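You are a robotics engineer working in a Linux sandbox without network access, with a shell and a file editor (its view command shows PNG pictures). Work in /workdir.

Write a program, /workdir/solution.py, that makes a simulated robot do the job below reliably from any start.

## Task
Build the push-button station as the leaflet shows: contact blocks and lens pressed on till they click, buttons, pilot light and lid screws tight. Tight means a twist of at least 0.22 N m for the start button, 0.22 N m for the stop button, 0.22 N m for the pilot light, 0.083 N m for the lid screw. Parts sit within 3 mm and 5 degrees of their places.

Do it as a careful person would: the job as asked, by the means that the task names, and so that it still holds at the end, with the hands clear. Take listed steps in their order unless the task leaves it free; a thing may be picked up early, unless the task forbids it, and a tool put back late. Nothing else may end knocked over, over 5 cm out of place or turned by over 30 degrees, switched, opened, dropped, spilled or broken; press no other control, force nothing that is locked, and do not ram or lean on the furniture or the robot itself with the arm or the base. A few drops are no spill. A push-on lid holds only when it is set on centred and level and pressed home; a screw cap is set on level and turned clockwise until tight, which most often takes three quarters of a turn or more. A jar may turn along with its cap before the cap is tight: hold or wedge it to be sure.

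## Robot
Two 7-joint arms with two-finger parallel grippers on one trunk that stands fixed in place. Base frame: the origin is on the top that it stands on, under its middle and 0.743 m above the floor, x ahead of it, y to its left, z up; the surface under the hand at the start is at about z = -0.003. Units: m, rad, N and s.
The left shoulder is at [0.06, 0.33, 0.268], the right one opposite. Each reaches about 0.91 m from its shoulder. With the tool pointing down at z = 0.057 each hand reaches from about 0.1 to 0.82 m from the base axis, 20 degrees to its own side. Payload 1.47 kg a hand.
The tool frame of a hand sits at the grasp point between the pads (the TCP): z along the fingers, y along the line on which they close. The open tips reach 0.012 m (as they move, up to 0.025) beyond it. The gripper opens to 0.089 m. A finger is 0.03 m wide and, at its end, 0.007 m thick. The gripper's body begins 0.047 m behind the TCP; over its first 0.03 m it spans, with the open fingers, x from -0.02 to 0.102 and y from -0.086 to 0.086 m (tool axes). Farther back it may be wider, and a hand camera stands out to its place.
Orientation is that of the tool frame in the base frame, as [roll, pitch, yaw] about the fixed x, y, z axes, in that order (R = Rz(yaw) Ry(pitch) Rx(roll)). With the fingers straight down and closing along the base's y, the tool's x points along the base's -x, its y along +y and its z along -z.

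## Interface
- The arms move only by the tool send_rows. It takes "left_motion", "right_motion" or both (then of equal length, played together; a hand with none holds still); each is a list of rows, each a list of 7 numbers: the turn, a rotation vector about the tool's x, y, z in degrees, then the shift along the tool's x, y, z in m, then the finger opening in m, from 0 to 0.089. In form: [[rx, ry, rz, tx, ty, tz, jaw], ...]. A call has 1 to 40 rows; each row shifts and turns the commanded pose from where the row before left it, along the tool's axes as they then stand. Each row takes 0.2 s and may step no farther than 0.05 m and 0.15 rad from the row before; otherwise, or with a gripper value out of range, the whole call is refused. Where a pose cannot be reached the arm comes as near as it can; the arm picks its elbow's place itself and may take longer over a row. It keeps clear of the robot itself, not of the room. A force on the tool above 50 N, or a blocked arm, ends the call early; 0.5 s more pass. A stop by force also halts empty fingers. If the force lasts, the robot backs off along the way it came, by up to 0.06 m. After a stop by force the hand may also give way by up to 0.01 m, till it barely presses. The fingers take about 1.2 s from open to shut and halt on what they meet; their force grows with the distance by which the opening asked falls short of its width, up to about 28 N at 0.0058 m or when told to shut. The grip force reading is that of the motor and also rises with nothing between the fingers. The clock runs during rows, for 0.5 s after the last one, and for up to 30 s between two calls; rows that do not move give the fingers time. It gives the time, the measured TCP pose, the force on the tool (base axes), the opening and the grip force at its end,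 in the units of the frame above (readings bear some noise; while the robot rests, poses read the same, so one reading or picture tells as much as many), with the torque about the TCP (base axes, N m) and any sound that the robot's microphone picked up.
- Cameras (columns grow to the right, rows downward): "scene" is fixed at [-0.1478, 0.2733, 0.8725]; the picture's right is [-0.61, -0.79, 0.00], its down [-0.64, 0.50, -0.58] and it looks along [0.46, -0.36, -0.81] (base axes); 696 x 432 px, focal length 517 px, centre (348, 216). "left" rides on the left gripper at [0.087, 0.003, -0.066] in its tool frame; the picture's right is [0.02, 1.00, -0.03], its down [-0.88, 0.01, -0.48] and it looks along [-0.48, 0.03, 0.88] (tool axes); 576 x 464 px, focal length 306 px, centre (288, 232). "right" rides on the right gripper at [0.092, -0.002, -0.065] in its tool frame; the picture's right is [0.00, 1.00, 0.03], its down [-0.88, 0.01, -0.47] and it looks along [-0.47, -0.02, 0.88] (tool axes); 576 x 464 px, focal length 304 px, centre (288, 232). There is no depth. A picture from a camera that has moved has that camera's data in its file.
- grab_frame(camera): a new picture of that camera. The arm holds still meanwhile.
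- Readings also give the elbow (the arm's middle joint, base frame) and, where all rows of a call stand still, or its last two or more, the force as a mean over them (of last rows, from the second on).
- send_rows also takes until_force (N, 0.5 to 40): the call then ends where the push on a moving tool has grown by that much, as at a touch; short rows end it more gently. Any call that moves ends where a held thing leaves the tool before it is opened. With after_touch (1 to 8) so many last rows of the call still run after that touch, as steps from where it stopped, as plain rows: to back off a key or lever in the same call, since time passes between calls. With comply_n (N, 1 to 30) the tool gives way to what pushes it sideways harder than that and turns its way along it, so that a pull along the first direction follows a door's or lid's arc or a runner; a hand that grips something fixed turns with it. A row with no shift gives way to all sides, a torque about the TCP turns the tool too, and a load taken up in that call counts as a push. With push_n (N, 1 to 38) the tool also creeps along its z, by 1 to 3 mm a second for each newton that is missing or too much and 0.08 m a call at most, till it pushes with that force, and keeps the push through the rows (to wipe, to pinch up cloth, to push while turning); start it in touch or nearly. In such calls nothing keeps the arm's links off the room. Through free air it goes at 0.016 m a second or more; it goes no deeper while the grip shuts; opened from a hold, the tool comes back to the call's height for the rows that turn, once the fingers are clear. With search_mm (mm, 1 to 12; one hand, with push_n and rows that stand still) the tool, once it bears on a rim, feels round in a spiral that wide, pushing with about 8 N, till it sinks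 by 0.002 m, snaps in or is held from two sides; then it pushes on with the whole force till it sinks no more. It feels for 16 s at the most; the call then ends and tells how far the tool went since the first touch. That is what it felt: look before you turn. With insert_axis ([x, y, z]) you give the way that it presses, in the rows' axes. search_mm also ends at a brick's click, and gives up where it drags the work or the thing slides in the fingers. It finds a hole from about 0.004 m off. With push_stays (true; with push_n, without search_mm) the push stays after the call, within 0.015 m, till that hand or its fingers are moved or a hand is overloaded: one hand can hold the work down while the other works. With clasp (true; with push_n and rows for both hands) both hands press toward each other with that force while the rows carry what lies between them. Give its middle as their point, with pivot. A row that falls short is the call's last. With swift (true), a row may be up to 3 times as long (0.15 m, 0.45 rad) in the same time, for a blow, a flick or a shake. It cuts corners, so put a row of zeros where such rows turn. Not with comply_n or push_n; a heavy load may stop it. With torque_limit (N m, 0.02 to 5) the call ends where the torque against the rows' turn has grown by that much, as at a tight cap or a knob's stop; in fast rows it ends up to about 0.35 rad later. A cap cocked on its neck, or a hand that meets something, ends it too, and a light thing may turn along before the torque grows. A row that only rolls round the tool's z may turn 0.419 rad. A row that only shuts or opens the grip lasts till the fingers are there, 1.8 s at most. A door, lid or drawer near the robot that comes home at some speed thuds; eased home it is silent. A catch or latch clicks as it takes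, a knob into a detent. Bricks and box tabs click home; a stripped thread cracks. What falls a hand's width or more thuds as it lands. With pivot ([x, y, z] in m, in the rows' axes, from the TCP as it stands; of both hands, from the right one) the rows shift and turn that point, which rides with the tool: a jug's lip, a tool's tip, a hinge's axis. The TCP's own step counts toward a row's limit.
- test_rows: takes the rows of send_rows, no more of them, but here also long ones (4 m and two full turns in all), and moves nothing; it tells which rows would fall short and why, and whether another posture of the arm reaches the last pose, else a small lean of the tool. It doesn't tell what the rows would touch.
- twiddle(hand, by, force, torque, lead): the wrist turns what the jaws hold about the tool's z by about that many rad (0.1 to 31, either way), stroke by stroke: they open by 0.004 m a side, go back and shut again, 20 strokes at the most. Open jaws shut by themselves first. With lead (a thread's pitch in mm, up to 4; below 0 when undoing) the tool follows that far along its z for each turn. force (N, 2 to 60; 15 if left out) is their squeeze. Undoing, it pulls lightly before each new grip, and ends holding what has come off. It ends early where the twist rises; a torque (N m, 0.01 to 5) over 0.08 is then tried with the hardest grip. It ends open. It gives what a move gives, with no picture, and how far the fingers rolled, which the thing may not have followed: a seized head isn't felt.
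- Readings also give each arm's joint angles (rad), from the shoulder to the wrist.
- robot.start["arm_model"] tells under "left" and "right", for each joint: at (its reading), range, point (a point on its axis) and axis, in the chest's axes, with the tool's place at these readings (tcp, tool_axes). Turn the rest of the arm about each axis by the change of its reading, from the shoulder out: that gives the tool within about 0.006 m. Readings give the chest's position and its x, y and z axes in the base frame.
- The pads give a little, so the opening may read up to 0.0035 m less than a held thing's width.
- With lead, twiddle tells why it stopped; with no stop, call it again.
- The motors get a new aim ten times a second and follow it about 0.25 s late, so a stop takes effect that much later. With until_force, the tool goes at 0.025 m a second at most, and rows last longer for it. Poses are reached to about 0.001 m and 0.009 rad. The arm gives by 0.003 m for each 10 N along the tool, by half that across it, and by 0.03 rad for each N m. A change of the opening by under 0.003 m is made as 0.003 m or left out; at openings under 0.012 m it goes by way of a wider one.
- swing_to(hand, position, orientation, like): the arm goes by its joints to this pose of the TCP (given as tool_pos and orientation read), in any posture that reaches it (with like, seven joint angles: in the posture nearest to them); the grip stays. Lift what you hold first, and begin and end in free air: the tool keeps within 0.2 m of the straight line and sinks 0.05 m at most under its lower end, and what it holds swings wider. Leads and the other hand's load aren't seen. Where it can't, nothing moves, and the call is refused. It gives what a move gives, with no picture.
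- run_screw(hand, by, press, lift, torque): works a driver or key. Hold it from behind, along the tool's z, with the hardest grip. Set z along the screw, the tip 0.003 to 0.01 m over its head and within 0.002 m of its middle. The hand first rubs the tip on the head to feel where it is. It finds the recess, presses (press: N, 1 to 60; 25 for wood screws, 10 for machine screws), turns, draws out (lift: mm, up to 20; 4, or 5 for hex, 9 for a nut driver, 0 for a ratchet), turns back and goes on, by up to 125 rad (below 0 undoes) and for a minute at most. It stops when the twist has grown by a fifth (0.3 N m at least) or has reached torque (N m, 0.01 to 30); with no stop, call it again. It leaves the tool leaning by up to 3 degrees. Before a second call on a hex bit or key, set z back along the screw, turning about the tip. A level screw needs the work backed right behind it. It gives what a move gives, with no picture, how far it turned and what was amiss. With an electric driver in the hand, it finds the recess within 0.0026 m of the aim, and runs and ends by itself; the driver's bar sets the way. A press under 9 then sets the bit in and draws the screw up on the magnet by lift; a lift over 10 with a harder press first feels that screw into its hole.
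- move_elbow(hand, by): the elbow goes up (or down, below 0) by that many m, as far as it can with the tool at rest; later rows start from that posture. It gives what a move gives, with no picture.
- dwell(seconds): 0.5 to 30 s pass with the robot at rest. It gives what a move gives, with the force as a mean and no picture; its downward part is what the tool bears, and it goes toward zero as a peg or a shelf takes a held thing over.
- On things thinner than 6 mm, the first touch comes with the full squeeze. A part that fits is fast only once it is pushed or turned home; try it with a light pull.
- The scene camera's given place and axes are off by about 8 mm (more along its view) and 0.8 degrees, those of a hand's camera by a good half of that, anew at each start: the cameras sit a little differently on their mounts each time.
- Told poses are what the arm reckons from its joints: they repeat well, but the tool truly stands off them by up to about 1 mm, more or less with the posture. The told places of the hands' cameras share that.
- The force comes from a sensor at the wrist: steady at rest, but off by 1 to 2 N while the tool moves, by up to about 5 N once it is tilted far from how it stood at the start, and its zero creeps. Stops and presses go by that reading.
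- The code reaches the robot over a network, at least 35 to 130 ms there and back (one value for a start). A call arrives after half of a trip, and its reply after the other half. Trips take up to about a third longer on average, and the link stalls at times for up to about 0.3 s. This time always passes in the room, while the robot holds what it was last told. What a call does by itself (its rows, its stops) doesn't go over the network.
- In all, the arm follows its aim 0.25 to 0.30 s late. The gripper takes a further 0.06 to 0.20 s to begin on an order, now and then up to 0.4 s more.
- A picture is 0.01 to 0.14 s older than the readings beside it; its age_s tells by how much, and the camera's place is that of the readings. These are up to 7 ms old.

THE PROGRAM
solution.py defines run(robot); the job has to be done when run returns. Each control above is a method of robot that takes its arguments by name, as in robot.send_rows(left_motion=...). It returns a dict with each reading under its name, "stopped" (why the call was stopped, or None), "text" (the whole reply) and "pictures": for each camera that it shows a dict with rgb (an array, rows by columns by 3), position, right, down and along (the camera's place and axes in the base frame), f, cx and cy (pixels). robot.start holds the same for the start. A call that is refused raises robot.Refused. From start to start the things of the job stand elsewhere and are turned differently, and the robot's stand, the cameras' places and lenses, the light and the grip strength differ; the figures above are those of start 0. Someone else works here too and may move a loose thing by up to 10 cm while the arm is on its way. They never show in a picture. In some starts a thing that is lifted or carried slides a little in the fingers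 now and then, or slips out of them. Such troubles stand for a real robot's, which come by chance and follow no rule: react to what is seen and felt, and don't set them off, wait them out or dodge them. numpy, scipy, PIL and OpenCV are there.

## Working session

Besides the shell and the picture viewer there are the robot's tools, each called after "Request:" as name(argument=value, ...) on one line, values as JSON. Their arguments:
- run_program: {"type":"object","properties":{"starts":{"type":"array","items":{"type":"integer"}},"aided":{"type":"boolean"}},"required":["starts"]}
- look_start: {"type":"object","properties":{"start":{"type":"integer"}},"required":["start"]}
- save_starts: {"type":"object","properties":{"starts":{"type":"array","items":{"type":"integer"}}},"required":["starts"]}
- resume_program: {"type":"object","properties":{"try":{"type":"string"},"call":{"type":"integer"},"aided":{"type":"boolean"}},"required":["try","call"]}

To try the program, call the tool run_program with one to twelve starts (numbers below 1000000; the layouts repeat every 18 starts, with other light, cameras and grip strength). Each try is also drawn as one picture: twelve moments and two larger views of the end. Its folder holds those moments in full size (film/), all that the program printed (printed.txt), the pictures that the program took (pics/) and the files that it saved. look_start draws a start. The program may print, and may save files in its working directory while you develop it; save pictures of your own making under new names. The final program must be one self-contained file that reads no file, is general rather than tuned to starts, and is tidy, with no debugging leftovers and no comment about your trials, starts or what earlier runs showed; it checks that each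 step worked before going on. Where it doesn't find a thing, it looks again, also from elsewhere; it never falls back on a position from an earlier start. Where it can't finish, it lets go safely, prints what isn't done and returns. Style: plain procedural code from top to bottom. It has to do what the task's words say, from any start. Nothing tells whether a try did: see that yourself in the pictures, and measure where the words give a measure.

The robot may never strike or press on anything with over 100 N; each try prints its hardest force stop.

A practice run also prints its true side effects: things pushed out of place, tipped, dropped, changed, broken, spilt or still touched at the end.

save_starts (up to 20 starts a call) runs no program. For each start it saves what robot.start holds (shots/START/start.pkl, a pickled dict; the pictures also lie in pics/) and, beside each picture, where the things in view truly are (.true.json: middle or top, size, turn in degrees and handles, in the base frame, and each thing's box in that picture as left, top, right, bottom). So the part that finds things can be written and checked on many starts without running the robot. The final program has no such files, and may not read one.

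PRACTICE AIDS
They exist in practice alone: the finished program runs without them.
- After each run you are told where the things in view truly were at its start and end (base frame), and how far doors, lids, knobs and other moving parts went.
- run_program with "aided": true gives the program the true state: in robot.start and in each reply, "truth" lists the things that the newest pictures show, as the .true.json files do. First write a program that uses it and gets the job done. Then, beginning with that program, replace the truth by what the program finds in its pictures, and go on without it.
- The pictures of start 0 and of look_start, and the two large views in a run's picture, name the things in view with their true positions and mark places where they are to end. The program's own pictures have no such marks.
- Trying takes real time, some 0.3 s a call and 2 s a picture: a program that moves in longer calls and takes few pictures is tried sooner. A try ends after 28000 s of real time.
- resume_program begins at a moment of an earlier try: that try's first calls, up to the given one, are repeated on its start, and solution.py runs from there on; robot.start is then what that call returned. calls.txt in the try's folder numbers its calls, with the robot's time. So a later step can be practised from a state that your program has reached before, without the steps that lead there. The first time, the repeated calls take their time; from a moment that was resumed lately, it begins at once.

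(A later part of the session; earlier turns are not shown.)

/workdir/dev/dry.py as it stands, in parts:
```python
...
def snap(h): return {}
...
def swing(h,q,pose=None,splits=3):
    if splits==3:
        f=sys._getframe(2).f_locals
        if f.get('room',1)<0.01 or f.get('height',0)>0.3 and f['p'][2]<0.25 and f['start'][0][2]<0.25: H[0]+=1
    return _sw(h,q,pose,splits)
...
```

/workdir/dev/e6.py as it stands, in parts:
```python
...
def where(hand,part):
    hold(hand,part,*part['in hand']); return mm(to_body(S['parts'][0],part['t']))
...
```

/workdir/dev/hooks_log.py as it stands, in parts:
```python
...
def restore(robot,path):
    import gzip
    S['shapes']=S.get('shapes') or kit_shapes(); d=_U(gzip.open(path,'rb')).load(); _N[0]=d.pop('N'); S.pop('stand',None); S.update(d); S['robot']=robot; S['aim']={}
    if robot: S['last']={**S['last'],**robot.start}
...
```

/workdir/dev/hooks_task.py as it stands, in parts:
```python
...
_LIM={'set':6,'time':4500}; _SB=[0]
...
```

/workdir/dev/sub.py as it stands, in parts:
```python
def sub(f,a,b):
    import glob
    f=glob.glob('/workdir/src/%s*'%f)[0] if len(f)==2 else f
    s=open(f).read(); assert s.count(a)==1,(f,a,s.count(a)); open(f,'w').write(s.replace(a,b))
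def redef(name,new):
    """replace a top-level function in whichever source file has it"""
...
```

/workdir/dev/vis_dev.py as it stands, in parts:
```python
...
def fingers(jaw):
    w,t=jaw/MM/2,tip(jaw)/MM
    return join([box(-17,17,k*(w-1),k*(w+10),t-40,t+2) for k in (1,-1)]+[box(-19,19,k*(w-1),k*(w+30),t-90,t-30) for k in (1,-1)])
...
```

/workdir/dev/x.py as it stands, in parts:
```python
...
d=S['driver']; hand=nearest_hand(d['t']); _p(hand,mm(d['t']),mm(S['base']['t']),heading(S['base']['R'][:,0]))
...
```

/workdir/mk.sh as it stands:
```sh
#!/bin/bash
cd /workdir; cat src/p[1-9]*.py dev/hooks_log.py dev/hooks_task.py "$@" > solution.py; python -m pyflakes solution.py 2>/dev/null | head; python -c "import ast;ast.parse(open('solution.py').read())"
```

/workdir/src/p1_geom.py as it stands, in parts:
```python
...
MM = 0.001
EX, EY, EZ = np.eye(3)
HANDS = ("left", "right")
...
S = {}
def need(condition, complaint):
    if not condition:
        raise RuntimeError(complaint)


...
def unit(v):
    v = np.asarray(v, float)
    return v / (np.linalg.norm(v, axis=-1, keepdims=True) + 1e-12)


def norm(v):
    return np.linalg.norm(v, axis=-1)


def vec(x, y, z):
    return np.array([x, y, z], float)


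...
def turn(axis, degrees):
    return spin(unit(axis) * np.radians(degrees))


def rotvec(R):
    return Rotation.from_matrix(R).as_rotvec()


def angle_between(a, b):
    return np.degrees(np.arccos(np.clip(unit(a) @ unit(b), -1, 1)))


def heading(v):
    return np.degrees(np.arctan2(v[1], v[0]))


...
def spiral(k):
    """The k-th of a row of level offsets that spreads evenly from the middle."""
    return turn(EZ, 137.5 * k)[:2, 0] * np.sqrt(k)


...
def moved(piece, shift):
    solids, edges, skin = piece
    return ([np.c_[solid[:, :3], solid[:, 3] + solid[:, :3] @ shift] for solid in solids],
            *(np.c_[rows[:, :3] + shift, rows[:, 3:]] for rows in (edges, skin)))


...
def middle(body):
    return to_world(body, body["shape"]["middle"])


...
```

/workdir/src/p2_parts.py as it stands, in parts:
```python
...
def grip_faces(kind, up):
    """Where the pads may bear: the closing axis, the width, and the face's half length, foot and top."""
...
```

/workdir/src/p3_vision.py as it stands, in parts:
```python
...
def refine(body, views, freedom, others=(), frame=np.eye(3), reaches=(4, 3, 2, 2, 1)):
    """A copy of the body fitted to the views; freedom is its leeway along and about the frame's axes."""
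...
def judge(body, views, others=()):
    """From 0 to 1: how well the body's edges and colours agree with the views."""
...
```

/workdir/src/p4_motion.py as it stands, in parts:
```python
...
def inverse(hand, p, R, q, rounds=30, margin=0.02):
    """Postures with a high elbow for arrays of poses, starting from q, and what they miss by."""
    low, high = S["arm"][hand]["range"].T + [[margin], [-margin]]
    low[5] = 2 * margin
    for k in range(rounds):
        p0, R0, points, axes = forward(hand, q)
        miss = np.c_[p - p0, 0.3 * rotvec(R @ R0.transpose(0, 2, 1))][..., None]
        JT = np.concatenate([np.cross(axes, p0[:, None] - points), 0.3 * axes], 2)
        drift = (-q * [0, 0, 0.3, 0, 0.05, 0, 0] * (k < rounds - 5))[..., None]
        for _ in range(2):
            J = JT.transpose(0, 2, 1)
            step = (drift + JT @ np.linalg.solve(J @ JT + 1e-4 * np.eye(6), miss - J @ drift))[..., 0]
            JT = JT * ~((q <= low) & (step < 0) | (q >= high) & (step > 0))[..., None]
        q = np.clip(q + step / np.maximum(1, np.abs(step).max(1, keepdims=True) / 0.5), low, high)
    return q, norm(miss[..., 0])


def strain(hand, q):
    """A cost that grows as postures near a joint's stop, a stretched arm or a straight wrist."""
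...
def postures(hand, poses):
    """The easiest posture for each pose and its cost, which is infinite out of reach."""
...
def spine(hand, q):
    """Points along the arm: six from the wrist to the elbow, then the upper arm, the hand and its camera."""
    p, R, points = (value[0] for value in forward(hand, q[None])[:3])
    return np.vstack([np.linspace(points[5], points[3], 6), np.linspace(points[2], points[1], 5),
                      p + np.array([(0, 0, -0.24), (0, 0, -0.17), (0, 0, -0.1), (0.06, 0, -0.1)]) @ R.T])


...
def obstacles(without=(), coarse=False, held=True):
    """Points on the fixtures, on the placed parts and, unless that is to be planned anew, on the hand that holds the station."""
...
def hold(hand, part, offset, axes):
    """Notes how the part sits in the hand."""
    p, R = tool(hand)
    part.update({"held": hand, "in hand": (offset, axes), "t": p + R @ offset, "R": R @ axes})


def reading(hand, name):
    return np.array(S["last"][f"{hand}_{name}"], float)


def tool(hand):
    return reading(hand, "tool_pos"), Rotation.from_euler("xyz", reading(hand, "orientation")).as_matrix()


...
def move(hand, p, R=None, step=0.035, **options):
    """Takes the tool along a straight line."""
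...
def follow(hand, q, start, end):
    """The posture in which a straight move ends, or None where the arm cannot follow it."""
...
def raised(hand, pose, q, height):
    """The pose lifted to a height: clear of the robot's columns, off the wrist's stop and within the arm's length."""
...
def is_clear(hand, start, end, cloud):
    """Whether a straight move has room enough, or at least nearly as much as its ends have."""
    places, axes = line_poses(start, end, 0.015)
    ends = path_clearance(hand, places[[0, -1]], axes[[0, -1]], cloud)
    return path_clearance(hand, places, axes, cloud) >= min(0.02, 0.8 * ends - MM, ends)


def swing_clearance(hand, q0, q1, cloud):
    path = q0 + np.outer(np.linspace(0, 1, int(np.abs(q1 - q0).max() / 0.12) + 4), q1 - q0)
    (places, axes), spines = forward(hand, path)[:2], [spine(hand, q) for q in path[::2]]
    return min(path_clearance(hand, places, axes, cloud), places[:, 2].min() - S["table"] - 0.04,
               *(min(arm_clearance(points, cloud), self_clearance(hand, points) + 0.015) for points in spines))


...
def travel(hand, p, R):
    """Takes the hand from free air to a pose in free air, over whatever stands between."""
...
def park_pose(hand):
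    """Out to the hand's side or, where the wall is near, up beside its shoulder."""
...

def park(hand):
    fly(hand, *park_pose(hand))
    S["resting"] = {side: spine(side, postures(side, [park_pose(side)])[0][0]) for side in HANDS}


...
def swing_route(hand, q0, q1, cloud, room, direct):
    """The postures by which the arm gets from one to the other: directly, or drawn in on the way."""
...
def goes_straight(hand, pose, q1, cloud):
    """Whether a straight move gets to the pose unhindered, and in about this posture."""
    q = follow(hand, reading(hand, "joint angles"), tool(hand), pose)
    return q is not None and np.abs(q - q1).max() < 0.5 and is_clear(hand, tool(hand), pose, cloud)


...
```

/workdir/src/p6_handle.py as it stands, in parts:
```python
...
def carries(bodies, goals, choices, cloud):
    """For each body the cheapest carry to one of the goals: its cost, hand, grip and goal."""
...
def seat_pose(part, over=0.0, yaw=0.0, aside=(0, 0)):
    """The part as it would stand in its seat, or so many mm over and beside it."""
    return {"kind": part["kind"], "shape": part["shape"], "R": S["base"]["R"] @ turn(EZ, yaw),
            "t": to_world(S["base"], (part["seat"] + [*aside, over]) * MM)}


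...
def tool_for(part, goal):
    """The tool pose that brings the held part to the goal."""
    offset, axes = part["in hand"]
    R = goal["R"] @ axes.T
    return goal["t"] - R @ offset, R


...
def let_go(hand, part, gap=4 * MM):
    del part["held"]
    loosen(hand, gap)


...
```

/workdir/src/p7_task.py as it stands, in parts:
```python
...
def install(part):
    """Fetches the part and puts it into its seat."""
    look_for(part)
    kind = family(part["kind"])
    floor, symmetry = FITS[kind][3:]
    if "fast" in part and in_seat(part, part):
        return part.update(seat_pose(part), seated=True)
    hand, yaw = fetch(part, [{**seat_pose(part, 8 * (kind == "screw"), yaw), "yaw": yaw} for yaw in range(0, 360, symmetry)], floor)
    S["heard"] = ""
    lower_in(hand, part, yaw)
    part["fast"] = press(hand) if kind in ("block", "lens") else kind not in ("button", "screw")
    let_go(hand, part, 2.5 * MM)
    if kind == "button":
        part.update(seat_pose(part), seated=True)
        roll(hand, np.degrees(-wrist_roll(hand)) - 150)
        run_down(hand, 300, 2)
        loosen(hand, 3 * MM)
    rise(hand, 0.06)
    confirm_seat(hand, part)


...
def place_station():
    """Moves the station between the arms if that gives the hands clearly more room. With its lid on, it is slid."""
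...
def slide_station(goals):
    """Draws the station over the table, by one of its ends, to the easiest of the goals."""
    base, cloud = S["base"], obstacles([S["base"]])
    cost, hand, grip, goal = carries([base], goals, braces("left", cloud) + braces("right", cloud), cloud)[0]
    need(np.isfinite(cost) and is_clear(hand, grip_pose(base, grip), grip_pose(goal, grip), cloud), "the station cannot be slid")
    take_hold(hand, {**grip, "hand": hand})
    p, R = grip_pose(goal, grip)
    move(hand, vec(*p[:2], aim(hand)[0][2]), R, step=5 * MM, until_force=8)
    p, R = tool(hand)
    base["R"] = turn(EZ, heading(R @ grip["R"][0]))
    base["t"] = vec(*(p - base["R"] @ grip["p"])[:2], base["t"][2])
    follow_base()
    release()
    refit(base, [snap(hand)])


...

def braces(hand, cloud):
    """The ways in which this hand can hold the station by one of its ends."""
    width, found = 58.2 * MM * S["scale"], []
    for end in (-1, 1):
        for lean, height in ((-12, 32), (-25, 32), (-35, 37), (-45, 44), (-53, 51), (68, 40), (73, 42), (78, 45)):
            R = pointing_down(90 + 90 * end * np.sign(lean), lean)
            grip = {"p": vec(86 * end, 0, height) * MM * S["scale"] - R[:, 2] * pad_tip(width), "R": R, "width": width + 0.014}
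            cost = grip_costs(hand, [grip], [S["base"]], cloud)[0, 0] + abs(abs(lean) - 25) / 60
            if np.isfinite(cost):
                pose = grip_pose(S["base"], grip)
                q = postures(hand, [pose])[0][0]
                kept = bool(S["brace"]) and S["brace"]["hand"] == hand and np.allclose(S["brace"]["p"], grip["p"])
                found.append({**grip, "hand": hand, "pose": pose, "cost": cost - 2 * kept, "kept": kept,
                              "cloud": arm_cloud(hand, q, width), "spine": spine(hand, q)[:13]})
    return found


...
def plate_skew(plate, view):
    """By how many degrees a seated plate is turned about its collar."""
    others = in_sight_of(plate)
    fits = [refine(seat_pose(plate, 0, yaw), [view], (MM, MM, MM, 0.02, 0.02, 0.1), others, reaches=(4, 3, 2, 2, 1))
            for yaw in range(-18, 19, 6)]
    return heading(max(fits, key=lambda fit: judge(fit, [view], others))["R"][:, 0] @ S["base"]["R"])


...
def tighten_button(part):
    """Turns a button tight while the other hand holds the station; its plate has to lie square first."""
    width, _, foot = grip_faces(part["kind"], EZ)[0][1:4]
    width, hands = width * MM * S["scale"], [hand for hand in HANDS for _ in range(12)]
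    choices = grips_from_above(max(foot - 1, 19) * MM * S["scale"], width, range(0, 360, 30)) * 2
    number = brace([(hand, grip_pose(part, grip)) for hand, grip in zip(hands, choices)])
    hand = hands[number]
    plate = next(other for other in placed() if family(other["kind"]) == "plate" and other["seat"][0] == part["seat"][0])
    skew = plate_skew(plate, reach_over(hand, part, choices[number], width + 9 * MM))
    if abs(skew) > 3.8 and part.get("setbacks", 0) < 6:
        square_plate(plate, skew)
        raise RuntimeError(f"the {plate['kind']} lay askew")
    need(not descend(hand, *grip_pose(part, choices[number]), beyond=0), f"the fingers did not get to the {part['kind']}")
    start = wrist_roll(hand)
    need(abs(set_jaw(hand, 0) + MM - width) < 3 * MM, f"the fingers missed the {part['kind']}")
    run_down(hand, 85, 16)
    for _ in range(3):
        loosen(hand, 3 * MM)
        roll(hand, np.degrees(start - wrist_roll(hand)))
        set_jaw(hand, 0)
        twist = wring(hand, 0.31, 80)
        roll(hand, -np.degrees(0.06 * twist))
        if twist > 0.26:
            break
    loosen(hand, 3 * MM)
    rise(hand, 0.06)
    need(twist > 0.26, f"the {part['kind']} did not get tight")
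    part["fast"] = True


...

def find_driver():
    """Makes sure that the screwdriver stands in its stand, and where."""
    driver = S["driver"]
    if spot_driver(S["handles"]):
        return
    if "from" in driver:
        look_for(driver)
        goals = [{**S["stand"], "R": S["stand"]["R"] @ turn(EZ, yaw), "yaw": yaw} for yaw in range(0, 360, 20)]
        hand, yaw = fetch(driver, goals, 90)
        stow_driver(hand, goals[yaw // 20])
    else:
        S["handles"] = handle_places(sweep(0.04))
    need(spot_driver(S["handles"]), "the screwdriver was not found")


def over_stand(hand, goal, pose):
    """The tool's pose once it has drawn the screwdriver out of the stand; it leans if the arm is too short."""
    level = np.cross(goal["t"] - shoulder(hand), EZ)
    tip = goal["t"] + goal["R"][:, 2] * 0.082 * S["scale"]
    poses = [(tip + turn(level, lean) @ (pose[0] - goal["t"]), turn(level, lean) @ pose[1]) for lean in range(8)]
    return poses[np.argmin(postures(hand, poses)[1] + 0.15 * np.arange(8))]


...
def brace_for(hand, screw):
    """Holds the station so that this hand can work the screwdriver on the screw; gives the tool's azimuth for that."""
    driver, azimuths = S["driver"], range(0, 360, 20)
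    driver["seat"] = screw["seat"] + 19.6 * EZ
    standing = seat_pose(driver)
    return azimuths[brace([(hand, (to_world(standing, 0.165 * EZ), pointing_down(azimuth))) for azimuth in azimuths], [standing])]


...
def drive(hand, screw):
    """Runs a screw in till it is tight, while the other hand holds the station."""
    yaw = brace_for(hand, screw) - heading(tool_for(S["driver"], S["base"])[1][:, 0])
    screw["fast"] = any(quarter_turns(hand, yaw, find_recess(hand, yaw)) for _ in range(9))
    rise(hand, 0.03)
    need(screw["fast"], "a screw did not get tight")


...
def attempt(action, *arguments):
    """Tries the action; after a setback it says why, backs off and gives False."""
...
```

```bash
cd /workdir; cat dev/w10.py; sed -n 1,75p src/p1_geom.py; sed -n 485,520p src/p5_survey.py; cat dev/full.py
```

```text
exec(open('/workdir/dev/off.py').read())
ims=[]
for r,n,c in (('047_start51',1124,1181),('047_start51',1186,1181),('047_start41',None,None)):
    if n is None:
        L=open('runs/%s/log.txt'%r).read().split('\n'); i=[i for i,l in enumerate(L) if 'inhand driver' in l][0]; n=int(L[i-1].split()[0]); c=cks(r)[-1]
    ck(r,c); v=gv(r,n); p,R=pickle.load(open('runs/%s/v%04d.pkl'%(r,n),'rb'))[2]; d=S['driver']; out=[]
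    for drop in range(-12,45,4):
        for piv in (-8,-4,0,4,8):
            A=R@turn(EY,piv)@turn(EY,180); b={**d,'R':A,'t':p-A[:,2]*(0.141*S['scale']+0.0245+drop*MM)}
            f=refine(b,[v],(3*MM,1.5*MM,3*MM,.02,.1,.005),(),R,(6,4,3,2,2,1)); out.append((round(judge(f,[v]),2),mm((f['t']-p)@R),round(np.degrees(np.arcsin(f['R'][:,2]@R[:,0])),1),f))
    out.sort(key=lambda x:-x[0]); print('\n',r,n,[o[:3] for o in out[:12:2]]); ims.append(cv2.resize(overlay(v,[out[0][3]],2)[200:,350:900],None,fx=.8,fy=.8))
sheet(ims,'a')
"""Builds the push-button station of the leaflet with two arms and their hand cameras."""
import itertools

import cv2
import numpy as np
from scipy.spatial.transform import Rotation

MM = 0.001
EX, EY, EZ = np.eye(3)
HANDS = ("left", "right")
COLOURS = ("table", "red", "green", "blue", "white", "black", "yellow", "amber", "wood", "metal", "bright", "any")
HUES = {"red": (-35, 25, 0.4), "amber": (-80, -36, 0.45), "yellow": (-100, -66, 0.5), "green": (-175, -115, 0.35),
        "blue": (90, 150, 0.3), "wood": (-90, -20, 0.25)}
OPEN = 0.089
CELL, MAP_CORNER, MAP_SIZE = 0.002, np.array([-0.15, -0.9]), (640, 900)
LAYERS = np.r_[0:0.06:0.005, 0.06:0.32:0.015]
ON_TABLE = (0.01, 0.01, 0.0003, 0.003, 0.003, 0.3)
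LOOSE = (0.01, 0.01, 0.01, 0.2, 0.2, 0.3)

# The leaflet's steps: each part with its seat in the base's frame, in mm.
STEPS = ([(f"{colour} block", 26 * k - 65, 4, 3.6) for k, colour in enumerate("green green red red white blue".split())],
         [("black grommet", -98.5, -9, 7), ("white grommet", 98.5, -9, 7)],
         [("lid", 0, 0, 24.1)],
         [("green plate", -52, 4, 58), ("red plate", 0, 4, 58), ("white plate", 52, 4, 58)],
         [("start button", -52, 4, 48.7), ("pilot button", 52, 4, 48.7)],
         [("stop button", 0, 4, 48.7)],
         [("screw", -90, 19, 44), ("screw", 90, 19, 44)],
         [("lens", 52, 4, 73.9)])
# Per family, in mm over the seat: where a part first meets the station, where it rests once it is in, and
# the highest rest that still counts as in; then how far up the part the fingertips stay, and its symmetry.
FITS = {"block": (7.4, 3.5, 5.6, 24, 180), "grommet": (17, 0, 2.5, 11, 180), "lid": (31, 0, 2.3, 10, 360),
        "plate": (2.5, 0, 1.5, 0.9, 360), "button": (13.3, 5.3, 8.5, 16, 30), "screw": (14, 10.5, 11.5, 7, 15),
        "lens": (8, 4, 6, 2, 30)}
S = {}


def need(condition, complaint):
    if not condition:
        raise RuntimeError(complaint)


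# ---------------------------------------------------------------- geometry

def unit(v):
    v = np.asarray(v, float)
    return v / (np.linalg.norm(v, axis=-1, keepdims=True) + 1e-12)


def norm(v):
    return np.linalg.norm(v, axis=-1)


def vec(x, y, z):
    return np.array([x, y, z], float)


def spin(vector):
    return Rotation.from_rotvec(vector).as_matrix()


def turn(axis, degrees):
    return spin(unit(axis) * np.radians(degrees))


def rotvec(R):
    return Rotation.from_matrix(R).as_rotvec()


def angle_between(a, b):
    return np.degrees(np.arccos(np.clip(unit(a) @ unit(b), -1, 1)))


def heading(v):
    return np.degrees(np.arctan2(v[1], v[0]))

    if fits:
        part.update(rated(max(fits, key=lambda fit: fit["mark"]), views))


def look_for(part):
    """Finds a part whose place is not known."""
    for offset in (0.04, -0.06):
        if part["t"] is None:
            pick_out(part, sweep(offset), open_ground())
        if part["t"] is None and part is not S["base"]:
            look_on_station(part)
    need(part["t"] is not None, f"the {part['kind']} was not found")


def survey():
    """Finds the wall, the fixtures and the parts."""
    views = look_around("left") + look_around("right")
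    find_wall(views)
    park("right")
    for offset in (0, 0.08, -0.08):
        views += sweep(offset)
        find_wall(views)
        for view in views:
            carve(view)
        S["wooden"] = cv2.dilate(opened(colour_votes(views, ["wood"], S["table"] + 0.01) > 0.6, 3), disc(10)) > 0
        if attempt(calibrate, views):
            break
    need(len(S["level"]) == 2, "the base and the lid were not found")
    find_parts(views)
    map_fixtures()
    for part in reversed(S["parts"][:-1]):
        if part["t"] is None:
            pick_out(part, views, open_ground())
    S["handles"] = handle_places(views)
_LIM.update(set=16,time=8000)
```

```bash
cd /workdir; cat dev/hooks_task.py; grep -n "inhand driver" runs/04[67]*/log.txt | awk -F'[:/]' '{r=$2; sub(/.*inhand driver/,""); printf "%s%s;", (r!=p?"\n" r:""), $NF=="" ? "" : $0; p=r}' | sed -E 's/, /,/g' | cut -c1-330
```

```text
def _wrap(name,before=None,after=None):
    f=globals()[name]
    def g(*a,**k):
        st=before(*a,**k) if before else None; t=time.process_time()
        r=f(*a,**k)
        if after: after(r,st,time.process_time()-t,*a,**k)
        return r
    g.__name__=name; globals()[name]=g
def _deg(R): return np.degrees(rotvec(R)).round(1).tolist()
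_print=print
def print(*a): _print('[%d]'%_N[0],*a); log('!!',*a)
_wrap('convincing',after=lambda r,st,t,fit: r or note('UNCONVINCING',fit['kind'],round(fit['mark'],2)))
_wrap('refit',lambda p,v:dict(p),lambda r,st,t,p,v:note('refit',p['kind'],mm(p['t']-st['t']),_deg(p['R']@st['R'].T)[2],round(p['mark'],2)))
_wrap('fit_in_hand',lambda h,p,v:dict(p),lambda r,st,t,h,p,v:note('inhand',p['kind'],mm((middle(p)-middle(st))@tool(h)[1]),_deg(p['in hand'][1]@st['in hand'][1].T),round(judge(p,[v]),2)))
_wrap('next_carry',after=lambda r,st,t,p,*a:note('plancpu %.1f'%t))
_wrap('take',lambda p,pl,*a:note('take',p['kind'],round(pl[0],2),*([pl[1],mm(middle(p)),'grip',mm(pl[2]['p']),'w',mm(pl[2]['width']),'lean',round(angle_between(grip_pose(p,pl[2])[1][:,2],-EZ)),round(angle_between(grip_pose(pl[3],pl[2])[1][:,2],-EZ)),'to',pl[3].get('yaw',mm(pl[3]['t']))] if pl[1] else [])))
_wrap('over_seat',after=lambda r,st,t,p,b=None:note('over',p['kind'],r.round(1).tolist(),'seen' if b else ''))
def _sw(r,st,t,p,v): note('sits',p['kind'],bool(r),len(v),round(judge(refine(seat_pose(p,0 if p['kind']!='screw' else 4),v,(2*MM,2*MM,MM,.02,.02,.03),in_sight_of(p)),v,in_sight_of(p)),2))
_wrap('sits_well',after=_sw)
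_wrap('inspect',after=lambda r,st,t,k,pl,*a:r and note('inspect',k,mm(pl),round(r['mark'],2),*([mm(middle(r)),r['R'][2].round(2).tolist()] if 't' in r else []),'cpu %.1f'%t))
_wrap('brace',after=lambda r,st,t,j,*a:note('brace',S['brace']['hand'],mm(S['brace']['p']),round(S['brace']['cost'],2),r,'cpu %.1f'%t))
_wrap('wring',after=lambda r,st,t,*a:note('wring',round(r,3)))
_wrap('survey',after=lambda *a:(show_parts(),pickle.dump(S['robot'].start,open('start.pkl','wb'))))
def _att(action,*a):
    if action.__name__!='calibrate': checkpoint(str(_N[0]))
    log('==',action.__name__,a[0]['kind'] if a and isinstance(a[0],dict) else '','cpu %.0f'%time.process_time())
_wrap('attempt',_att)

def _guard(f):
    def g(robot):
        try: f(robot)
        except Exception:
            import traceback; log(traceback.format_exc()); _print('CRASH')
    return g
run=_guard(run)
class _Abort(Exception): pass
_LIM={'set':6,'time':4500}; _SB=[0]
def _chk(*a):
    if time.time()-_T0>_LIM['time']: raise _Abort('time')
    if _SB[0]>=_LIM['set']: raise _Abort('setbacks')
def _cnt(r,*a): _SB[0]+=(not r)
_wrap('attempt',_chk,_cnt); _wrap('snap',lambda *a: time.time()-_T0>_LIM['time']+200 and _chk())
def _tb(r,st,t,h,p):
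    note('TRUE',[(x['name'][:12],mm(x['centre']),x['yaw'],x['tilt']) for x in _TR if 'box base' in x['name'] or norm(np.array(x['centre'])-middle(p))<0.008])
_wrap('confirm_seat',after=_tb)

046_start34 [-0.3,-0.5,-1.1] [0.2,-0.1,0.1] 0.72; [0.2,0.4,-0.1] [-0.4,0.2,-0.3] 0.65; [-0.6,-0.2,-2.4] [-0.1,-0.0,-0.1] 0.7; [-0.1,0.2,-0.0] [-0.1,-0.2,-0.1] 0.71; [0.1,-0.0,0.0] [0.1,-0.2,0.0] 0.73; [0.1,-0.2,-1.2] [0.0,-0.1,0.0] 0.75; [-0.8,0.3,0.7] [-0.2,-0.6,-0.1] 0.75;
046_start35 [0.9,-0.4,-0.5] [0.2,-0.2,0.1] 0.81; [-0.0,0.2,0.1] [-0.4,0.3,-0.3] 0.72; [0.6,-0.1,-0.3] [-0.1,0.2,-0.1] 0.71; [0.2,-0.1,0.4] [0.1,-0.2,0.0] 0.65; [0.0,0.1,-0.1] [-0.0,0.3,-0.0] 0.65; [0.1,0.3,-0.8] [0.0,-0.6,0.0] 0.66; [-0.9,-0.2,1.1] [-0.1,0.6,-0.1] 0.67; [-0.5,-0.1,0.4] [-0.0,0.1,-0.0] 0.68;
046_start36 [-0.3,0.4,0.4] [-0.0,0.1,-0.0] 0.76; [0.3,-0.1,-0.5] [-0.2,-0.1,-0.2] 0.69; [-0.1,0.0,-0.7] [0.0,-0.1,-0.0] 0.7; [-0.7,-0.0,1.5] [-0.3,0.2,-0.2] 0.71; [-0.2,0.0,0.7] [0.0,0.8,-0.0] 0.72; [-0.3,-0.2,0.2] [0.0,0.3,-0.0] 0.67; [0.9,0.0,-4.3] [0.1,-0.8,0.0] 0.66;
046_start37 [-0.4,0.1,0.2] [0.5,-0.3,0.3] 0.75; [0.9,-0.4,-1.8] [-0.3,-0.2,-0.1] 0.78; [0.3,0.3,0.1] [-0.2,-0.0,-0.1] 0.75; [-1.1,-0.1,1.4] [-0.1,0.0,-0.0] 0.77; [0.2,0.3,-0.1] [0.1,0.1,0.1] 0.72; [-0.3,0.2,0.4] [-0.0,-0.3,-0.0] 0.71; [-0.0,-0.4,-1.0] [0.0,-0.3,0.0] 0.73; [-1.0,-0.1,-0.7] [0.0,-1.2,0.0] 0.74;
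046_start38 [0.2,-0.0,1.0] [0.1,0.7,0.0] 0.7; [0.5,-0.1,-1.9] [-0.1,-0.7,-0.1] 0.71; [-0.1,-0.1,0.3] [-0.0,0.1,-0.0] 0.71; [0.1,-0.1,0.2] [-0.2,-0.3,-0.2] 0.7; [-1.1,0.2,0.4] [0.1,-0.3,0.1] 0.72; [-1.1,0.3,1.2] [-0.0,0.1,-0.0] 0.72; [-0.1,-0.3,-1.1] [-0.2,-0.8,-0.2] 0.72;
046_start44 [0.6,-0.2,-1.0] [-0.0,-0.6,-0.0] 0.62; [-0.0,0.2,0.1] [-0.2,-0.1,-0.2] 0.62; [-0.2,0.1,-1.0] [-0.2,-0.8,-0.1] 0.63; [-0.6,-0.1,0.6] [-0.0,-0.1,-0.0] 0.65; [2.0,-0.2,-2.4] [0.2,1.1,0.1] 0.65; [0.4,0.1,0.3] [-0.0,0.4,-0.0] 0.66; [-0.4,0.3,1.1] [-0.0,0.5,-0.0] 0.69;
046_start47 [-0.6,0.1,-0.2] [0.1,0.0,0.0] 0.69; [0.4,-0.1,-0.1] [-0.0,-0.1,-0.0] 0.66; [0.1,-0.2,-0.3] [-0.1,0.1,-0.1] 0.69; [-0.2,0.3,-0.5] [-0.1,0.0,-0.1] 0.7; [-0.8,0.2,0.3] [-0.2,-0.6,-0.1] 0.75; [-0.7,0.3,0.4] [0.1,-0.1,0.0] 0.74; [-0.4,-0.1,1.1] [0.0,-0.2,0.0] 0.75; [-1.5,-0.1,0.3] [-0.1,-1.4,-0.0] 0.76;
047_start39 [-1.1,0.3,1.0] [0.0,0.1,-0.0] 0.56; [0.1,-0.3,-1.1] [-0.3,-0.4,-0.2] 0.57; [-1.3,0.1,2.3] [-0.3,1.3,-0.2] 0.54; [-0.2,-0.2,0.2] [-0.0,-0.2,-0.0] 0.64; [0.7,0.1,-1.8] [0.2,-0.6,0.1] 0.62; [1.6,-0.2,-5.5] [0.2,0.1,0.1] 0.56; [0.3,0.2,-0.2] [0.1,-0.3,0.0] 0.58; [0.6,-0.0,-0.3] [0.1,-0.1,0.0] 0.59; [-1.5,0.1,1.8] [-0.3,0
047_start41 [-0.2,0.6,2.0] [-0.1,1.1,-0.0] 0.62; [0.4,0.2,-0.7] [-0.2,0.4,-0.1] 0.62; [0.8,-0.4,-0.4] [0.2,0.1,0.1] 0.66; [0.1,-0.0,-0.3] [-0.0,-0.0,0.0] 0.68; [0.1,-0.1,-0.4] [0.2,-0.4,0.1] 0.67; [-0.7,-0.4,0.7] [0.4,0.1,0.3] 0.65; [-0.5,0.4,-0.3] [-0.4,-0.4,-0.2] 0.65; [-0.6,-0.2,-0.4] [0.1,-1.3,0.1] 0.69;
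047_start42 [1.0,-0.3,-0.6] [0.2,0.1,0.1] 0.7; [0.0,0.2,-0.2] [-0.2,0.2,-0.1] 0.72; [0.1,0.3,-0.3] [-0.2,0.0,-0.2] 0.7; [0.2,-0.1,0.3] [-0.1,0.2,-0.1] 0.69; [-0.7,0.3,0.5] [0.0,0.1,-0.0] 0.66; [-0.4,-0.2,0.5] [0.0,-0.1,-0.0] 0.67; [-0.3,-0.2,0.4] [0.1,0.3,0.0] 0.66; [-0.0,0.1,-0.6] [0.1,-0.3,0.0] 0.68; [0.5,0.1,-0.1] [-0.1,-0.2,
047_start43 [0.1,0.1,-0.0] [-0.1,-1.0,-0.1] 0.68; [-0.3,0.3,-0.4] [-0.2,-0.6,-0.1] 0.67; [-0.7,0.1,-0.0] [-0.0,-0.7,-0.0] 0.65; [-0.6,0.3,-0.7] [-0.2,-1.2,-0.1] 0.64; [-1.0,-0.8,-0.2] [-0.1,-0.8,-0.1] 0.58; [-0.3,0.2,-0.1] [0.3,-0.0,0.2] 0.61; [-0.2,-0.1,0.6] [0.1,0.3,0.0] 0.61; [-0.3,-0.1,0.5] [0.1,-0.1,0.0] 0.59; [0.2,0.1,-0.3
047_start46 [-0.9,0.2,0.6] [-0.1,0.0,-0.1] 0.66; [0.9,-0.3,-0.7] [0.1,-0.2,0.0] 0.66; [-0.6,0.3,-0.2] [-0.1,-0.4,-0.1] 0.64; [-1.5,-0.5,2.6] [-0.1,-0.0,-0.1] 0.7; [-0.2,0.7,-1.0] [0.1,-0.1,0.0] 0.73; [0.1,-0.4,0.2] [0.1,0.3,0.1] 0.77; [0.1,-0.2,-0.2] [0.0,-0.0,-0.0] 0.77; [-1.0,0.3,0.4] [-0.3,-0.6,-0.2] 0.75;
047_start49 [0.3,-0.1,0.5] [0.3,0.3,0.2] 0.68; [0.5,0.5,-0.7] [-0.3,0.1,-0.1] 0.71; [0.3,-0.5,-0.9] [0.1,-0.4,0.1] 0.69; [-0.7,0.6,0.6] [-0.3,-0.0,-0.2] 0.63; [-0.5,-0.2,0.5] [0.1,-0.1,0.1] 0.67; [-0.4,-0.0,-0.3] [0.2,-0.6,0.1] 0.66; [-0.5,-0.1,-0.3] [0.0,-0.4,0.1] 0.62; [-1.1,0.2,0.9] [-0.2,-0.7,-0.1] 0.65;
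047_start51 [-0.8,-0.3,10.5] [0.2,0.6,0.1] 0.17; [1.5,0.1,10.6] [-0.6,0.5,-0.3] 0.3;
047_start58 [0.5,0.4,-0.3] [-0.1,-0.2,-0.1] 0.68; [-0.3,-0.3,-0.4] [-0.1,-0.3,-0.1] 0.61; [0.0,-0.2,0.7] [-0.0,0.2,-0.0] 0.62; [-0.5,0.5,0.1] [-0.2,-0.3,-0.1] 0.74; [-0.4,-0.4,-0.4] [0.2,-0.6,0.1] 0.72; [-1.1,0.4,-0.6] [-0.2,-1.7,-0.1] 0.67; [-0.7,-0.5,1.1] [0.1,0.5,0.1] 0.7;
047_start66 [-0.2,-0.0,0.3] [0.1,0.4,0.0] 0.74; [0.4,0.0,-0.7] [-0.2,0.2,-0.1] 0.71; [0.3,0.3,0.3] [-0.1,0.4,-0.1] 0.77; [0.6,0.2,-0.2] [-0.2,0.4,-0.1] 0.8; [-0.4,0.1,0.5] [0.2,0.0,0.1] 0.75; [-0.1,-0.3,-0.2] [0.1,-0.1,0.1] 0.79; [-0.2,0.2,0.1] [0.0,0.2,0.0] 0.78; [-1.4,-0.6,2.0] [0.1,0.5,0.1] 0.75;
```

```bash
cd /workdir; cp -r src old/src_c14a; cat dev/sub.py; cat > /tmp/e1.py <<'E'
exec(open('dev/sub.py').read())
sub('p4','''    low[5] = 2 * margin
''','''    low = np.where((np.arange(7) == 5) & (q > 0), 2 * margin, low)
''')
sub('p4','''    S["resting"] = {side: spine(side, postures(side, [park_pose(side)])[0][0]) for side in HANDS}
''','''    S["resting"] = {side: spine(side, reading(side, "joint angles") if side == hand else parked(side)) for side in HANDS}
''')
sub('p4','''def park(hand):
''','''def parked(hand):
    return postures(hand, [park_pose(hand)])[0][0]


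def park(hand):
''')
redef('fly','''def hop(hand, p, R):
    """Goes straight to a near pose, else up, across by the joints and down; it ends where the arm takes another posture."""
    cloud, start, q0 = obstacles(coarse=True), tool(hand), reading(hand, "joint angles")
    q1 = postures(hand, [(p, R)])[0][0]
    if norm(p - start[0]) < 0.15 and norm(rotvec(start[1].T @ R)) < 0.6 and goes_straight(hand, (p, R), q1, cloud):
        return not move(hand, p, R)["stopped"]
    for room, direct, height in itertools.product((0.018, 0.004, 0), (True, False), (0.09, 0.12, 0.15, 0.19, 0.25, 0.32, 0.39)):
        over_start, over_goal = raised(hand, start, q0, S["table"] + height), raised(hand, (p, R), q1, S["table"] + height)
        qa, qb = follow(hand, q0, start, over_start), follow(hand, q1, (p, R), over_goal)
        qa = q0 if qa is None else qa
        stages = [] if qb is None else swing_route(hand, qa, qb, cloud, room, direct)
        if stages and is_clear(hand, start, over_start, cloud) and is_clear(hand, over_goal, (p, R), cloud):
            if norm(over_start[0] - start[0]) > 5 * MM and move(hand, *over_start)["stopped"]:
                return False
            if np.abs(reading(hand, "joint angles") - qa).max() > 0.45:
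                return False
            if not all(swing(hand, q, over_goal if q is stages[-1] else None) for q in stages):
                if S["last"]["stopped"] or not goes_straight(hand, over_goal, qb, cloud) or move(hand, *over_goal)["stopped"]:
                    return False
            return (norm(over_goal[0] - p) < 2 * MM or not move(hand, p, R)["stopped"]) and norm(tool(hand)[0] - p) < 0.01
    return False


def unwind(hand):
    """Swings a contorted arm some of the way to its parking posture; tells whether it moved."""
    q0, cloud = reading(hand, "joint angles"), obstacles(coarse=True)
    tries = q0 + (parked(hand) - q0) * np.clip(np.random.uniform(-0.2, 1.4, (60, 7)), 0, 1)
    room = min(0.01, swing_clearance(hand, q0, q0, cloud) - MM)
    for q in tries[np.argsort(strain(hand, tries))] if strain(hand, q0[None])[0] > 1.5 else ():
        if swing_clearance(hand, q0, q, cloud) > room:
            swing(hand, q, splits=2)
            if np.abs(reading(hand, "joint angles") - q0).max() > 0.02:
                return True
    return False


def fly(hand, p, R):
    """Gets the hand to the pose by hops, as long as it meets nothing; tells whether it did."""
    for _ in range(5):
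        before = S["last"]
        if hop(hand, p, R):
            return True
        if S["last"] is before and not unwind(hand) or "out of reach" not in (S["last"]["stopped"] or "out of reach"):
            break
    return False
''')
redef('fit_in_hand','''def driver_in_hand(hand, view, frame):
    """The held screwdriver as the view shows it: about where it was or else slid along, and swung about, the pads."""
    (p, R), driver, best = tool(hand), S["driver"], []
    for drops, swings in ((range(-12, 12, 2), [0]), (range(-32, 50, 4), range(-12, 13, 4))):
        bodies = [{**driver, "t": p + swung @ (driver["t"] - drop * MM * driver["R"][:, 2] - p), "R": swung @ driver["R"]}
                  for swung in (turn(R[:, 1], angle) for angle in swings) for drop in drops]
        fits = [refine(body, [view], (3 * MM, 1.5 * MM, 3 * MM, 0.02, 0.1, 0.005), (), frame, (6, 4, 3, 2, 2, 1)) for body in bodies]
        best.append(max(fits, key=lambda fit: judge(fit, [view]) - 4 * norm(fit["t"] - driver["t"])))
        if judge(best[-1], [view]) > 0.45:
            return best[-1]
    return best[0]


def fit_in_hand(hand, part, view):
    """Fits the held part afresh. But for the screwdriver, its distance from the camera is left alone unless it has slid."""
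    p, R = tool(hand)
    ray = unit(np.cross(np.cross(R[:, 1], middle(part) - view["c"]), R[:, 1]))
    frame = np.c_[np.cross(R[:, 1], ray), R[:, 1], ray]
    if part is S["driver"]:
        fit = driver_in_hand(hand, view, frame)
    else:
        slid = max(({**part, "t": part["t"] - drop * MM * EZ} for drop in np.arange(-2, 12, 0.25)), key=lambda body: judge(body, [view]))
        fit, other = (refine(body, [view], (MM, 0.3 * MM, 0.02 * MM, 0.005, 0.02, 0.005), (), frame, reaches)
                      for body, reaches in ((part, (3, 2, 2, 1)), (slid, (2, 2, 1))))
        if norm(slid["t"] - part["t"]) > 1.4 * MM and judge(other, [view]) > judge(fit, [view]) - 0.01:
            fit = other
    hold(hand, part, (fit["t"] - p) @ R, R.T @ fit["R"])
''')
redef('stow_driver','''def carry_driver(hand, p, R):
    """Takes the screwdriver to well above this pose of the tool, and sees how it sits in the fingers."""
    travel(hand, *raised(hand, (p, R), postures(hand, [(p, R)])[0][0], p[2] + 0.04))
    fit_in_hand(hand, S["driver"], snap(hand))


def stow_driver(hand, goal):
    """Sets the held screwdriver upright into the hole of its stand."""
    driver, upright = S["driver"], turn(EZ, heading(goal["R"][:, 0]))
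    for k in range(30):
        spot = {"t": goal["t"] + vec(*spiral(k), 0) * 1.3 * MM, "R": upright}
        if k % 6 == 0:
            carry_driver(hand, *over_stand(hand, spot, tool_for(driver, spot)))
        p, R = tool_for(driver, spot)
        over = over_stand(hand, spot, (p, R))
        move(hand, *over)
        move(hand, p - 3 * MM * EZ, R, step=4 * MM, until_force=6)
        if norm(tool(hand)[0] - p) < 0.02:
            fit_in_hand(hand, driver, snap(hand))
            if angle_between(driver["R"][:, 2], EZ) < 6:
                let_go(hand, driver, 0.012)
                del driver["from"]
                return move(hand, *over, step=0.015)
        move(hand, *over, step=0.012)
    raise RuntimeError("the screwdriver did not go into its stand")
''')
sub('p7','''for lean in range(8)]
    return poses[np.argmin(postures(hand, poses)[1] + 0.15 * np.arange(8))]''','''for lean in range(14)]
    return poses[np.argmin(postures(hand, poses)[1] + [0.15 * lean + 5 * (lean > 7) for lean in range(14)])]''')
sub('p7','''    yaw = brace_for(hand, screw) - heading(tool_for(S["driver"], S["base"])[1][:, 0])
''','''    driver = S["driver"]
    yaw = brace_for(hand, screw) - heading(tool_for(driver, S["base"])[1][:, 0])
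    carry_driver(hand, *tool_for(driver, seat_pose(driver, 20, yaw)))
    need(norm(driver["in hand"][0]) < 0.141 * S["scale"] + 0.04, "the screwdriver slid in the fingers")
''')
sub('p7','''        if kind == "button":
            attempt(place_station) or attempt(place_station)
''','')
sub('p7','''    width, _, foot = grip_faces(part["kind"], EZ)[0][1:4]
''','''    if S["in a row"] % 4 == 2:
        place_station()
    width, _, foot = grip_faces(part["kind"], EZ)[0][1:4]
''')
sub('p7','''    find_driver()
    hand = nearest''','''    find_driver()
    if S["in a row"] % 4 == 2:
        place_station()
    hand = nearest''')
sub('p7','''    return heading(max(fits, key=lambda fit: judge(fit, [view], others))["R"][:, 0] @ S["base"]["R"])''','''    fit = max(fits, key=lambda fit: judge(fit, [view], others))
    return heading(fit["R"][:, 0] @ S["base"]["R"]) * (judge(fit, [view], others) > 0.27)''')
sub('p7','''    cost, hand, grip, goal = carries([base], goals, braces("left", cloud) + braces("right", cloud), cloud)[0]''','''    choices = [grip for hand in HANDS for grip in braces(hand, cloud, ((-12, 13), (-22, 15)))]
    cost, hand, grip, goal = carries([base], goals, choices, cloud)[0]''')
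sub('p7','''def braces(hand, cloud):
    """The ways in which this hand can hold the station by one of its ends."""''','''def braces(hand, cloud, stances=((-12, 32), (-25, 32), (-35, 37), (-45, 44), (-53, 51), (68, 40), (73, 42), (78, 45))):
    """The ways in which this hand can hold the station by one of its ends, at these leans and heights of the fingertips."""''')
sub('p7','''        for lean, height in ((-12, 32), (-25, 32), (-35, 37), (-45, 44), (-53, 51), (68, 40), (73, 42), (78, 45)):''','''        for lean, height in stances:''')
E
python /tmp/e1.py; cat src/p2_parts.py | sed -n 1,110p | grep -n "button\|driver\|lid" ; grep -n "def pad_tip" -A6 src/*.py; grep -h -o "stopped in row [0-9]* ([a-z ]*): [a-zA-Z ]*" runs/04*/log.txt | sed -E 's/row [0-9]+ \([a-z ]*\)//' | sort | uniq -c
```

```text
def sub(f,a,b):
    import glob
    f=glob.glob('/workdir/src/%s*'%f)[0] if len(f)==2 else f
    s=open(f).read(); assert s.count(a)==1,(f,a,s.count(a)); open(f,'w').write(s.replace(a,b))
def redef(name,new):
    """replace a top-level function in whichever source file has it"""
    import glob,re
    for f in glob.glob('/workdir/src/p*.py'):
        s=open(f).read(); m=re.search(r'^def %s\(.*?(?=^(?:def |# ---|[A-Z_]+ = )|\Z)'%name,s,re.S|re.M)
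        if m:
            tail='\n\n' if m.end()<len(s) else ''
            open(f,'w').write(s[:m.start()]+(new.strip('\n')+'\n'+tail if new.strip() else '')+s[m.end():]); return
    raise KeyError(name)
17:def lid_shape(foot=0.0, below=()):
46:def button_shape(collar, *head):
50:def driver_shape():
58:    shapes = {"base": base_shape(), "lid": lid_shape(), "driver": driver_shape(),
59:              "box": lid_shape(24.1, [box(-100, 100, -29, 29, 0.5, 24, "black")]),
60:              "start button": button_shape("metal", lathe([(11.9, 25.2), (11.9, 30.1), (9.5, 31.8)], "green")),
61:              "pilot button": button_shape("black", lathe([(8, 25.2), (8, 32), (7.5, 33)], "white")),
62:              "stop button": button_shape("metal", lathe([(12, 25.2), (12, 31.8)], "black"),
75:    flats = {"base": [(EY, 58, 30, 2, 24)], "lid": [(EY, 58.2, 30, 2, 32)],
78:    rounds = {"stop button": (38, 2, 31.8, 40.8), "button": (30.8, 2, 13.9, 25.2), "lens": (24, 2, 0, 11),
79:              "screw": (9.3, 1.5, 14, 16.6), "driver": (30.5, 4, 146, 190)}
87:    return family(kind) in ("button", "lens", "screw", "driver")
93:    ways = {"block": [flat, np.eye(3), side], "screw": [turn(EY, 80)], "stop button": [turn(EY, 80), np.eye(3), over],
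94:            "button": [np.eye(3), flat, over], "grommet": [np.eye(3), flat, side], "plate": [np.eye(3), over],
95:            "lens": [np.eye(3), flat, over], "driver": [flat]}
src/p3_vision.py:4:def pad_tip(jaw):
src/p3_vision.py-5-    """How far the pads reach beyond the tool point; the fingers swing on links."""
src/p3_vision.py-6-    return -0.0361 + np.sqrt(0.0602 ** 2 - (min(jaw, OPEN) / 2 - 0.007) ** 2)
src/p3_vision.py-7-
src/p3_vision.py-8-
src/p3_vision.py-9-def finger_solids(jaw):
src/p3_vision.py-10-    w, t = jaw / MM / 2, pad_tip(jaw) / MM
      6 stopped in : 
   2553 stopped in : TOUCH
      5 stopped in : it sank and bears again
      1 stopped in : the force on the tool changed by as much as was asked
     10 stopped in : the force on the tool passed its limit at 
      5 stopped in : the held thing left the tool
    133 stopped in : the torque grew by the amount asked
```

```bash
cd /workdir; cat dev/hooks_log.py; grep -n "CHECKPOINT\|^==\|Setback" runs/047_start51/log.txt | tail -42 | head -24 | tr '\n' ' '; ls dev/*res* 2>/dev/null; grep -l "restore(" dev/*.py
```

```text
import pickle, time
_LOG=globals().get('_LOG') or open('log.txt','w')
def log(*a): _LOG.write(' '.join(map(str,a))+'\n'); _LOG.flush()
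_T0=time.time(); _command=command; _N=[0]
def command(control, **kw):
    t=time.time(); _N[0]+=1
    try: r=_command(control, **kw)
    except S['robot'].Refused as e:
        _N[0]-=1; log('-',control,'REFUSED',str(e)[:40],mm(kw.get('position',0)),np.round(kw.get('like',0),2).tolist()); raise
    except RuntimeError as e:
        r=S['last']; log(_N[0],control,'LOST',r['stopped'],r.get('heard'),[(mm(r[h+'_tool_pos']),r[h+'_width']) for h in HANDS]); raise
    h=kw.get('hand') or ('left' if 'left_motion' in kw else 'right')
    opt={k:(np.round(v,3).tolist() if not isinstance(v,str) else v) for k,v in kw.items() if 'motion' not in k and k not in('hand','like','orientation')}
    extra=[l for l in r['text'].split('\n') if not l.startswith(('clock','left_','right_','chest','left joints allow','right joints allow','stops so far'))]
    extra=[l.replace('the force on the tool changed by as much as was asked','TOUCH').replace("; the commanded pose now lies on the row's line, as far along as the tool got",'') for l in extra]
    log(_N[0],'%.1f/%.0f'%(r['clock'],time.time()-_T0),control,h[0],len(kw.get(h+'_motion',[])),opt,np.round(np.array(r[h+'_tool_pos'])*1000,1).tolist(),'F',r[h+'_force'],'T',r[h+'_wrist_torque'],'w',r[h+'_width'],'g',r[h+'_grasp_force'],'q',np.round(r[h+'_joint angles'],2).tolist(),*extra)
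    return r
_snap=snap
class _Cam:
    def __init__(s,r): s.r=r
    def grab_frame(s,camera):
        _N[0]+=1; r=s.r.grab_frame(camera=camera)
        if 'truth' in r: pickle.dump(r['truth'],open('t%04d.pkl'%_N[0],'wb')); _TR[:]=r['truth']
        pickle.dump((r['pictures'][camera],camera,tool(camera),float(reading(camera,'width'))),open('v%04d.pkl'%_N[0],'wb')); log(_N[0],'snap',camera,'%.0f'%(time.time()-_T0))
        return r
def snap(hand):
    r=S['robot']; S['robot']=_Cam(r)
    try: return _snap(hand)
    finally: S['robot']=r

import sys as _sys
class _P(pickle.Pickler):
    def persistent_id(self,o):
        if isinstance(o,dict):
            for k,v in S['shapes'].items():
                if v is o: return k
class _U(pickle.Unpickler):
    def persistent_load(self,k): return S['shapes'][k]
def checkpoint(name):
    import gzip
    d={k:v for k,v in S.items() if k not in ('robot','shapes','last')}
    d['N']=_N[0]; d['last']={k:v for k,v in S['last'].items() if k!='pictures'}
    with gzip.open('ck_%s.gz'%name,'wb',1) as f: _P(f).dump(d)
    log('CHECKPOINT',_N[0])
def restore(robot,path):
    import gzip
    S['shapes']=S.get('shapes') or kit_shapes(); d=_U(gzip.open(path,'rb')).load(); _N[0]=d.pop('N'); S.pop('stand',None); S.update(d); S['robot']=robot; S['aim']={}
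    if robot: S['last']={**S['last'],**robot.start}
def mm(v): return np.round(np.asarray(v)*1000,1).tolist()
def show_parts():
    log('scale',S['scale'],'table',S['table'],'wall',heading(S['wall'][0]),S['wall'][1],{h:mm(S['mount'][h]) for h in HANDS})
    for p in S['parts']: log(' ',p['kind'],None if p['t'] is None else (mm(middle(p)),round(heading(p['R'][:,1])-90),round(angle_between(p['R'][:,2],EZ)),round(p.get('mark',0),2)))
def note(*a): log('   #',*a)
_TR=[]
def truth(name): return [(t['centre'],t['yaw'],t['tilt']) for t in _TR if name in t['name']]
1107:CHECKPOINT 805 1108:== place_station  cpu 535 1121:CHECKPOINT 815 1122:== tighten_button start button cpu 538 1176:CHECKPOINT 864 1177:== tighten_button pilot button cpu 541 1237:CHECKPOINT 919 1238:== install stop button cpu 543 1319:CHECKPOINT 980 1320:== place_station  cpu 584 1321:CHECKPOINT 980 1322:== tighten_button stop button cpu 585 1379:CHECKPOINT 1032 1380:== install screw cpu 588 1412:CHECKPOINT 1054 1413:== install screw cpu 591 1472:CHECKPOINT 1098 1473:== tighten_screws  cpu 602 1581:!! Setback: the screwdriver did not find a screw's recess 1582:CHECKPOINT 1181 1583:== tighten_screws  cpu 607 1677:!! Setback: the screwdriver was not found 1678:CHECKPOINT 1273 1679:== tighten_screws  cpu 612 dev/dry.py
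dev/e5.py
dev/e6.py
dev/e7.py
dev/e8.py
dev/e9.py
dev/hooks_log.py
dev/off.py
dev/t24.py
dev/t62.py
dev/t63.py
dev/t64.py
dev/x.py
```

```bash
cd /workdir; cat dev/x.py; cat > dev/res.py <<'E'

# resume helper: _RES = [(run, call, last step index or None)]
def begin(robot):
    for r,c,last in _RES:
        restore(None,'/workdir/runs/%s/ck_%d.gz'%(r,c))
        if all(norm(np.array(S['last'][h+'_tool_pos'])-robot.start[h+'_tool_pos'])<0.004 for h in HANDS): break
    else: raise KeyError('no checkpoint')
    restore(robot,'/workdir/runs/%s/ck_%d.gz'%(r,c))
    S['steps']=[s for s in S['steps'][:last] if not all(p.get('seated') and p.get('fast') for p in s)]
def survey(): pass
_LIM.update(set=8,time=3000)
E
echo "_RES=[('047_start50',396,1),('047_start50',311,1),('047_start51',1098,None)]" > dev/r1.py; ./mk.sh dev/res.py dev/r1.py; (export OMP_NUM_THREADS=1 OPENBLAS_NUM_THREADS=1; cat dry.sh)
```

```text
import sys; sys.argv=['x']
exec(open('dev/dry.py').read())
restore(None,'/workdir/dev/st/ck_fail_2_1.gz'); S['robot']=Fake()
d=S['driver']; hand=nearest_hand(d['t']); _p(hand,mm(d['t']),mm(S['base']['t']),heading(S['base']['R'][:,0]))
st=seat_pose(d); _p(mm(st['t'])); cloud=obstacles([S['base']],held=False)
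for ar in (cloud,np.vstack([cloud,to_world(st,st['shape']['cloud'])])):
    ops=braces(other_hand(hand),ar); _p([(round(op['p'][0]*1000),round(angle_between(op['R'][:,2],-EZ)),round(op['cost'],1)) for op in ops])
for az in range(0,360,20):
    p,R=to_world(st,0.165*EZ),pointing_down(az); poses=[(p,R@turn(EZ,a)) for a in (0,45,90)]; qs,c=lifting_postures(hand,poses)
    _p(az,c.round(1),np.ptp(qs,axis=0).max().round(1),[np.round(1000*np.min([[clearance(p,R,.045,op['cloud']),arm_clearance(spine(hand,q),op['cloud']),self_clearance(hand,spine(hand,q),op['spine'])] for q,(p,R) in zip(qs,poses)],0)).tolist() for op in ops])
#!/bin/bash
cd /workdir; export OMP_NUM_THREADS=1 OPENBLAS_NUM_THREADS=1
python dev/dry.py "$1" $3 > dev/a.out 2>&1 & python dev/dry.py "$2" $3 > dev/b.out 2>&1; wait; cat dev/a.out dev/b.out | grep -v '^ *$'| uniq | sed -E 's/ (block|grommet|plate|button)/_\1/g; s/green_block/Gb/g; s/red_block/Rb/g; s/white_block/Wb/g; s/blue_block/Bb/g; s/\.0,/,/g;s/\.0\]/]/g'| cut -c1-520
```

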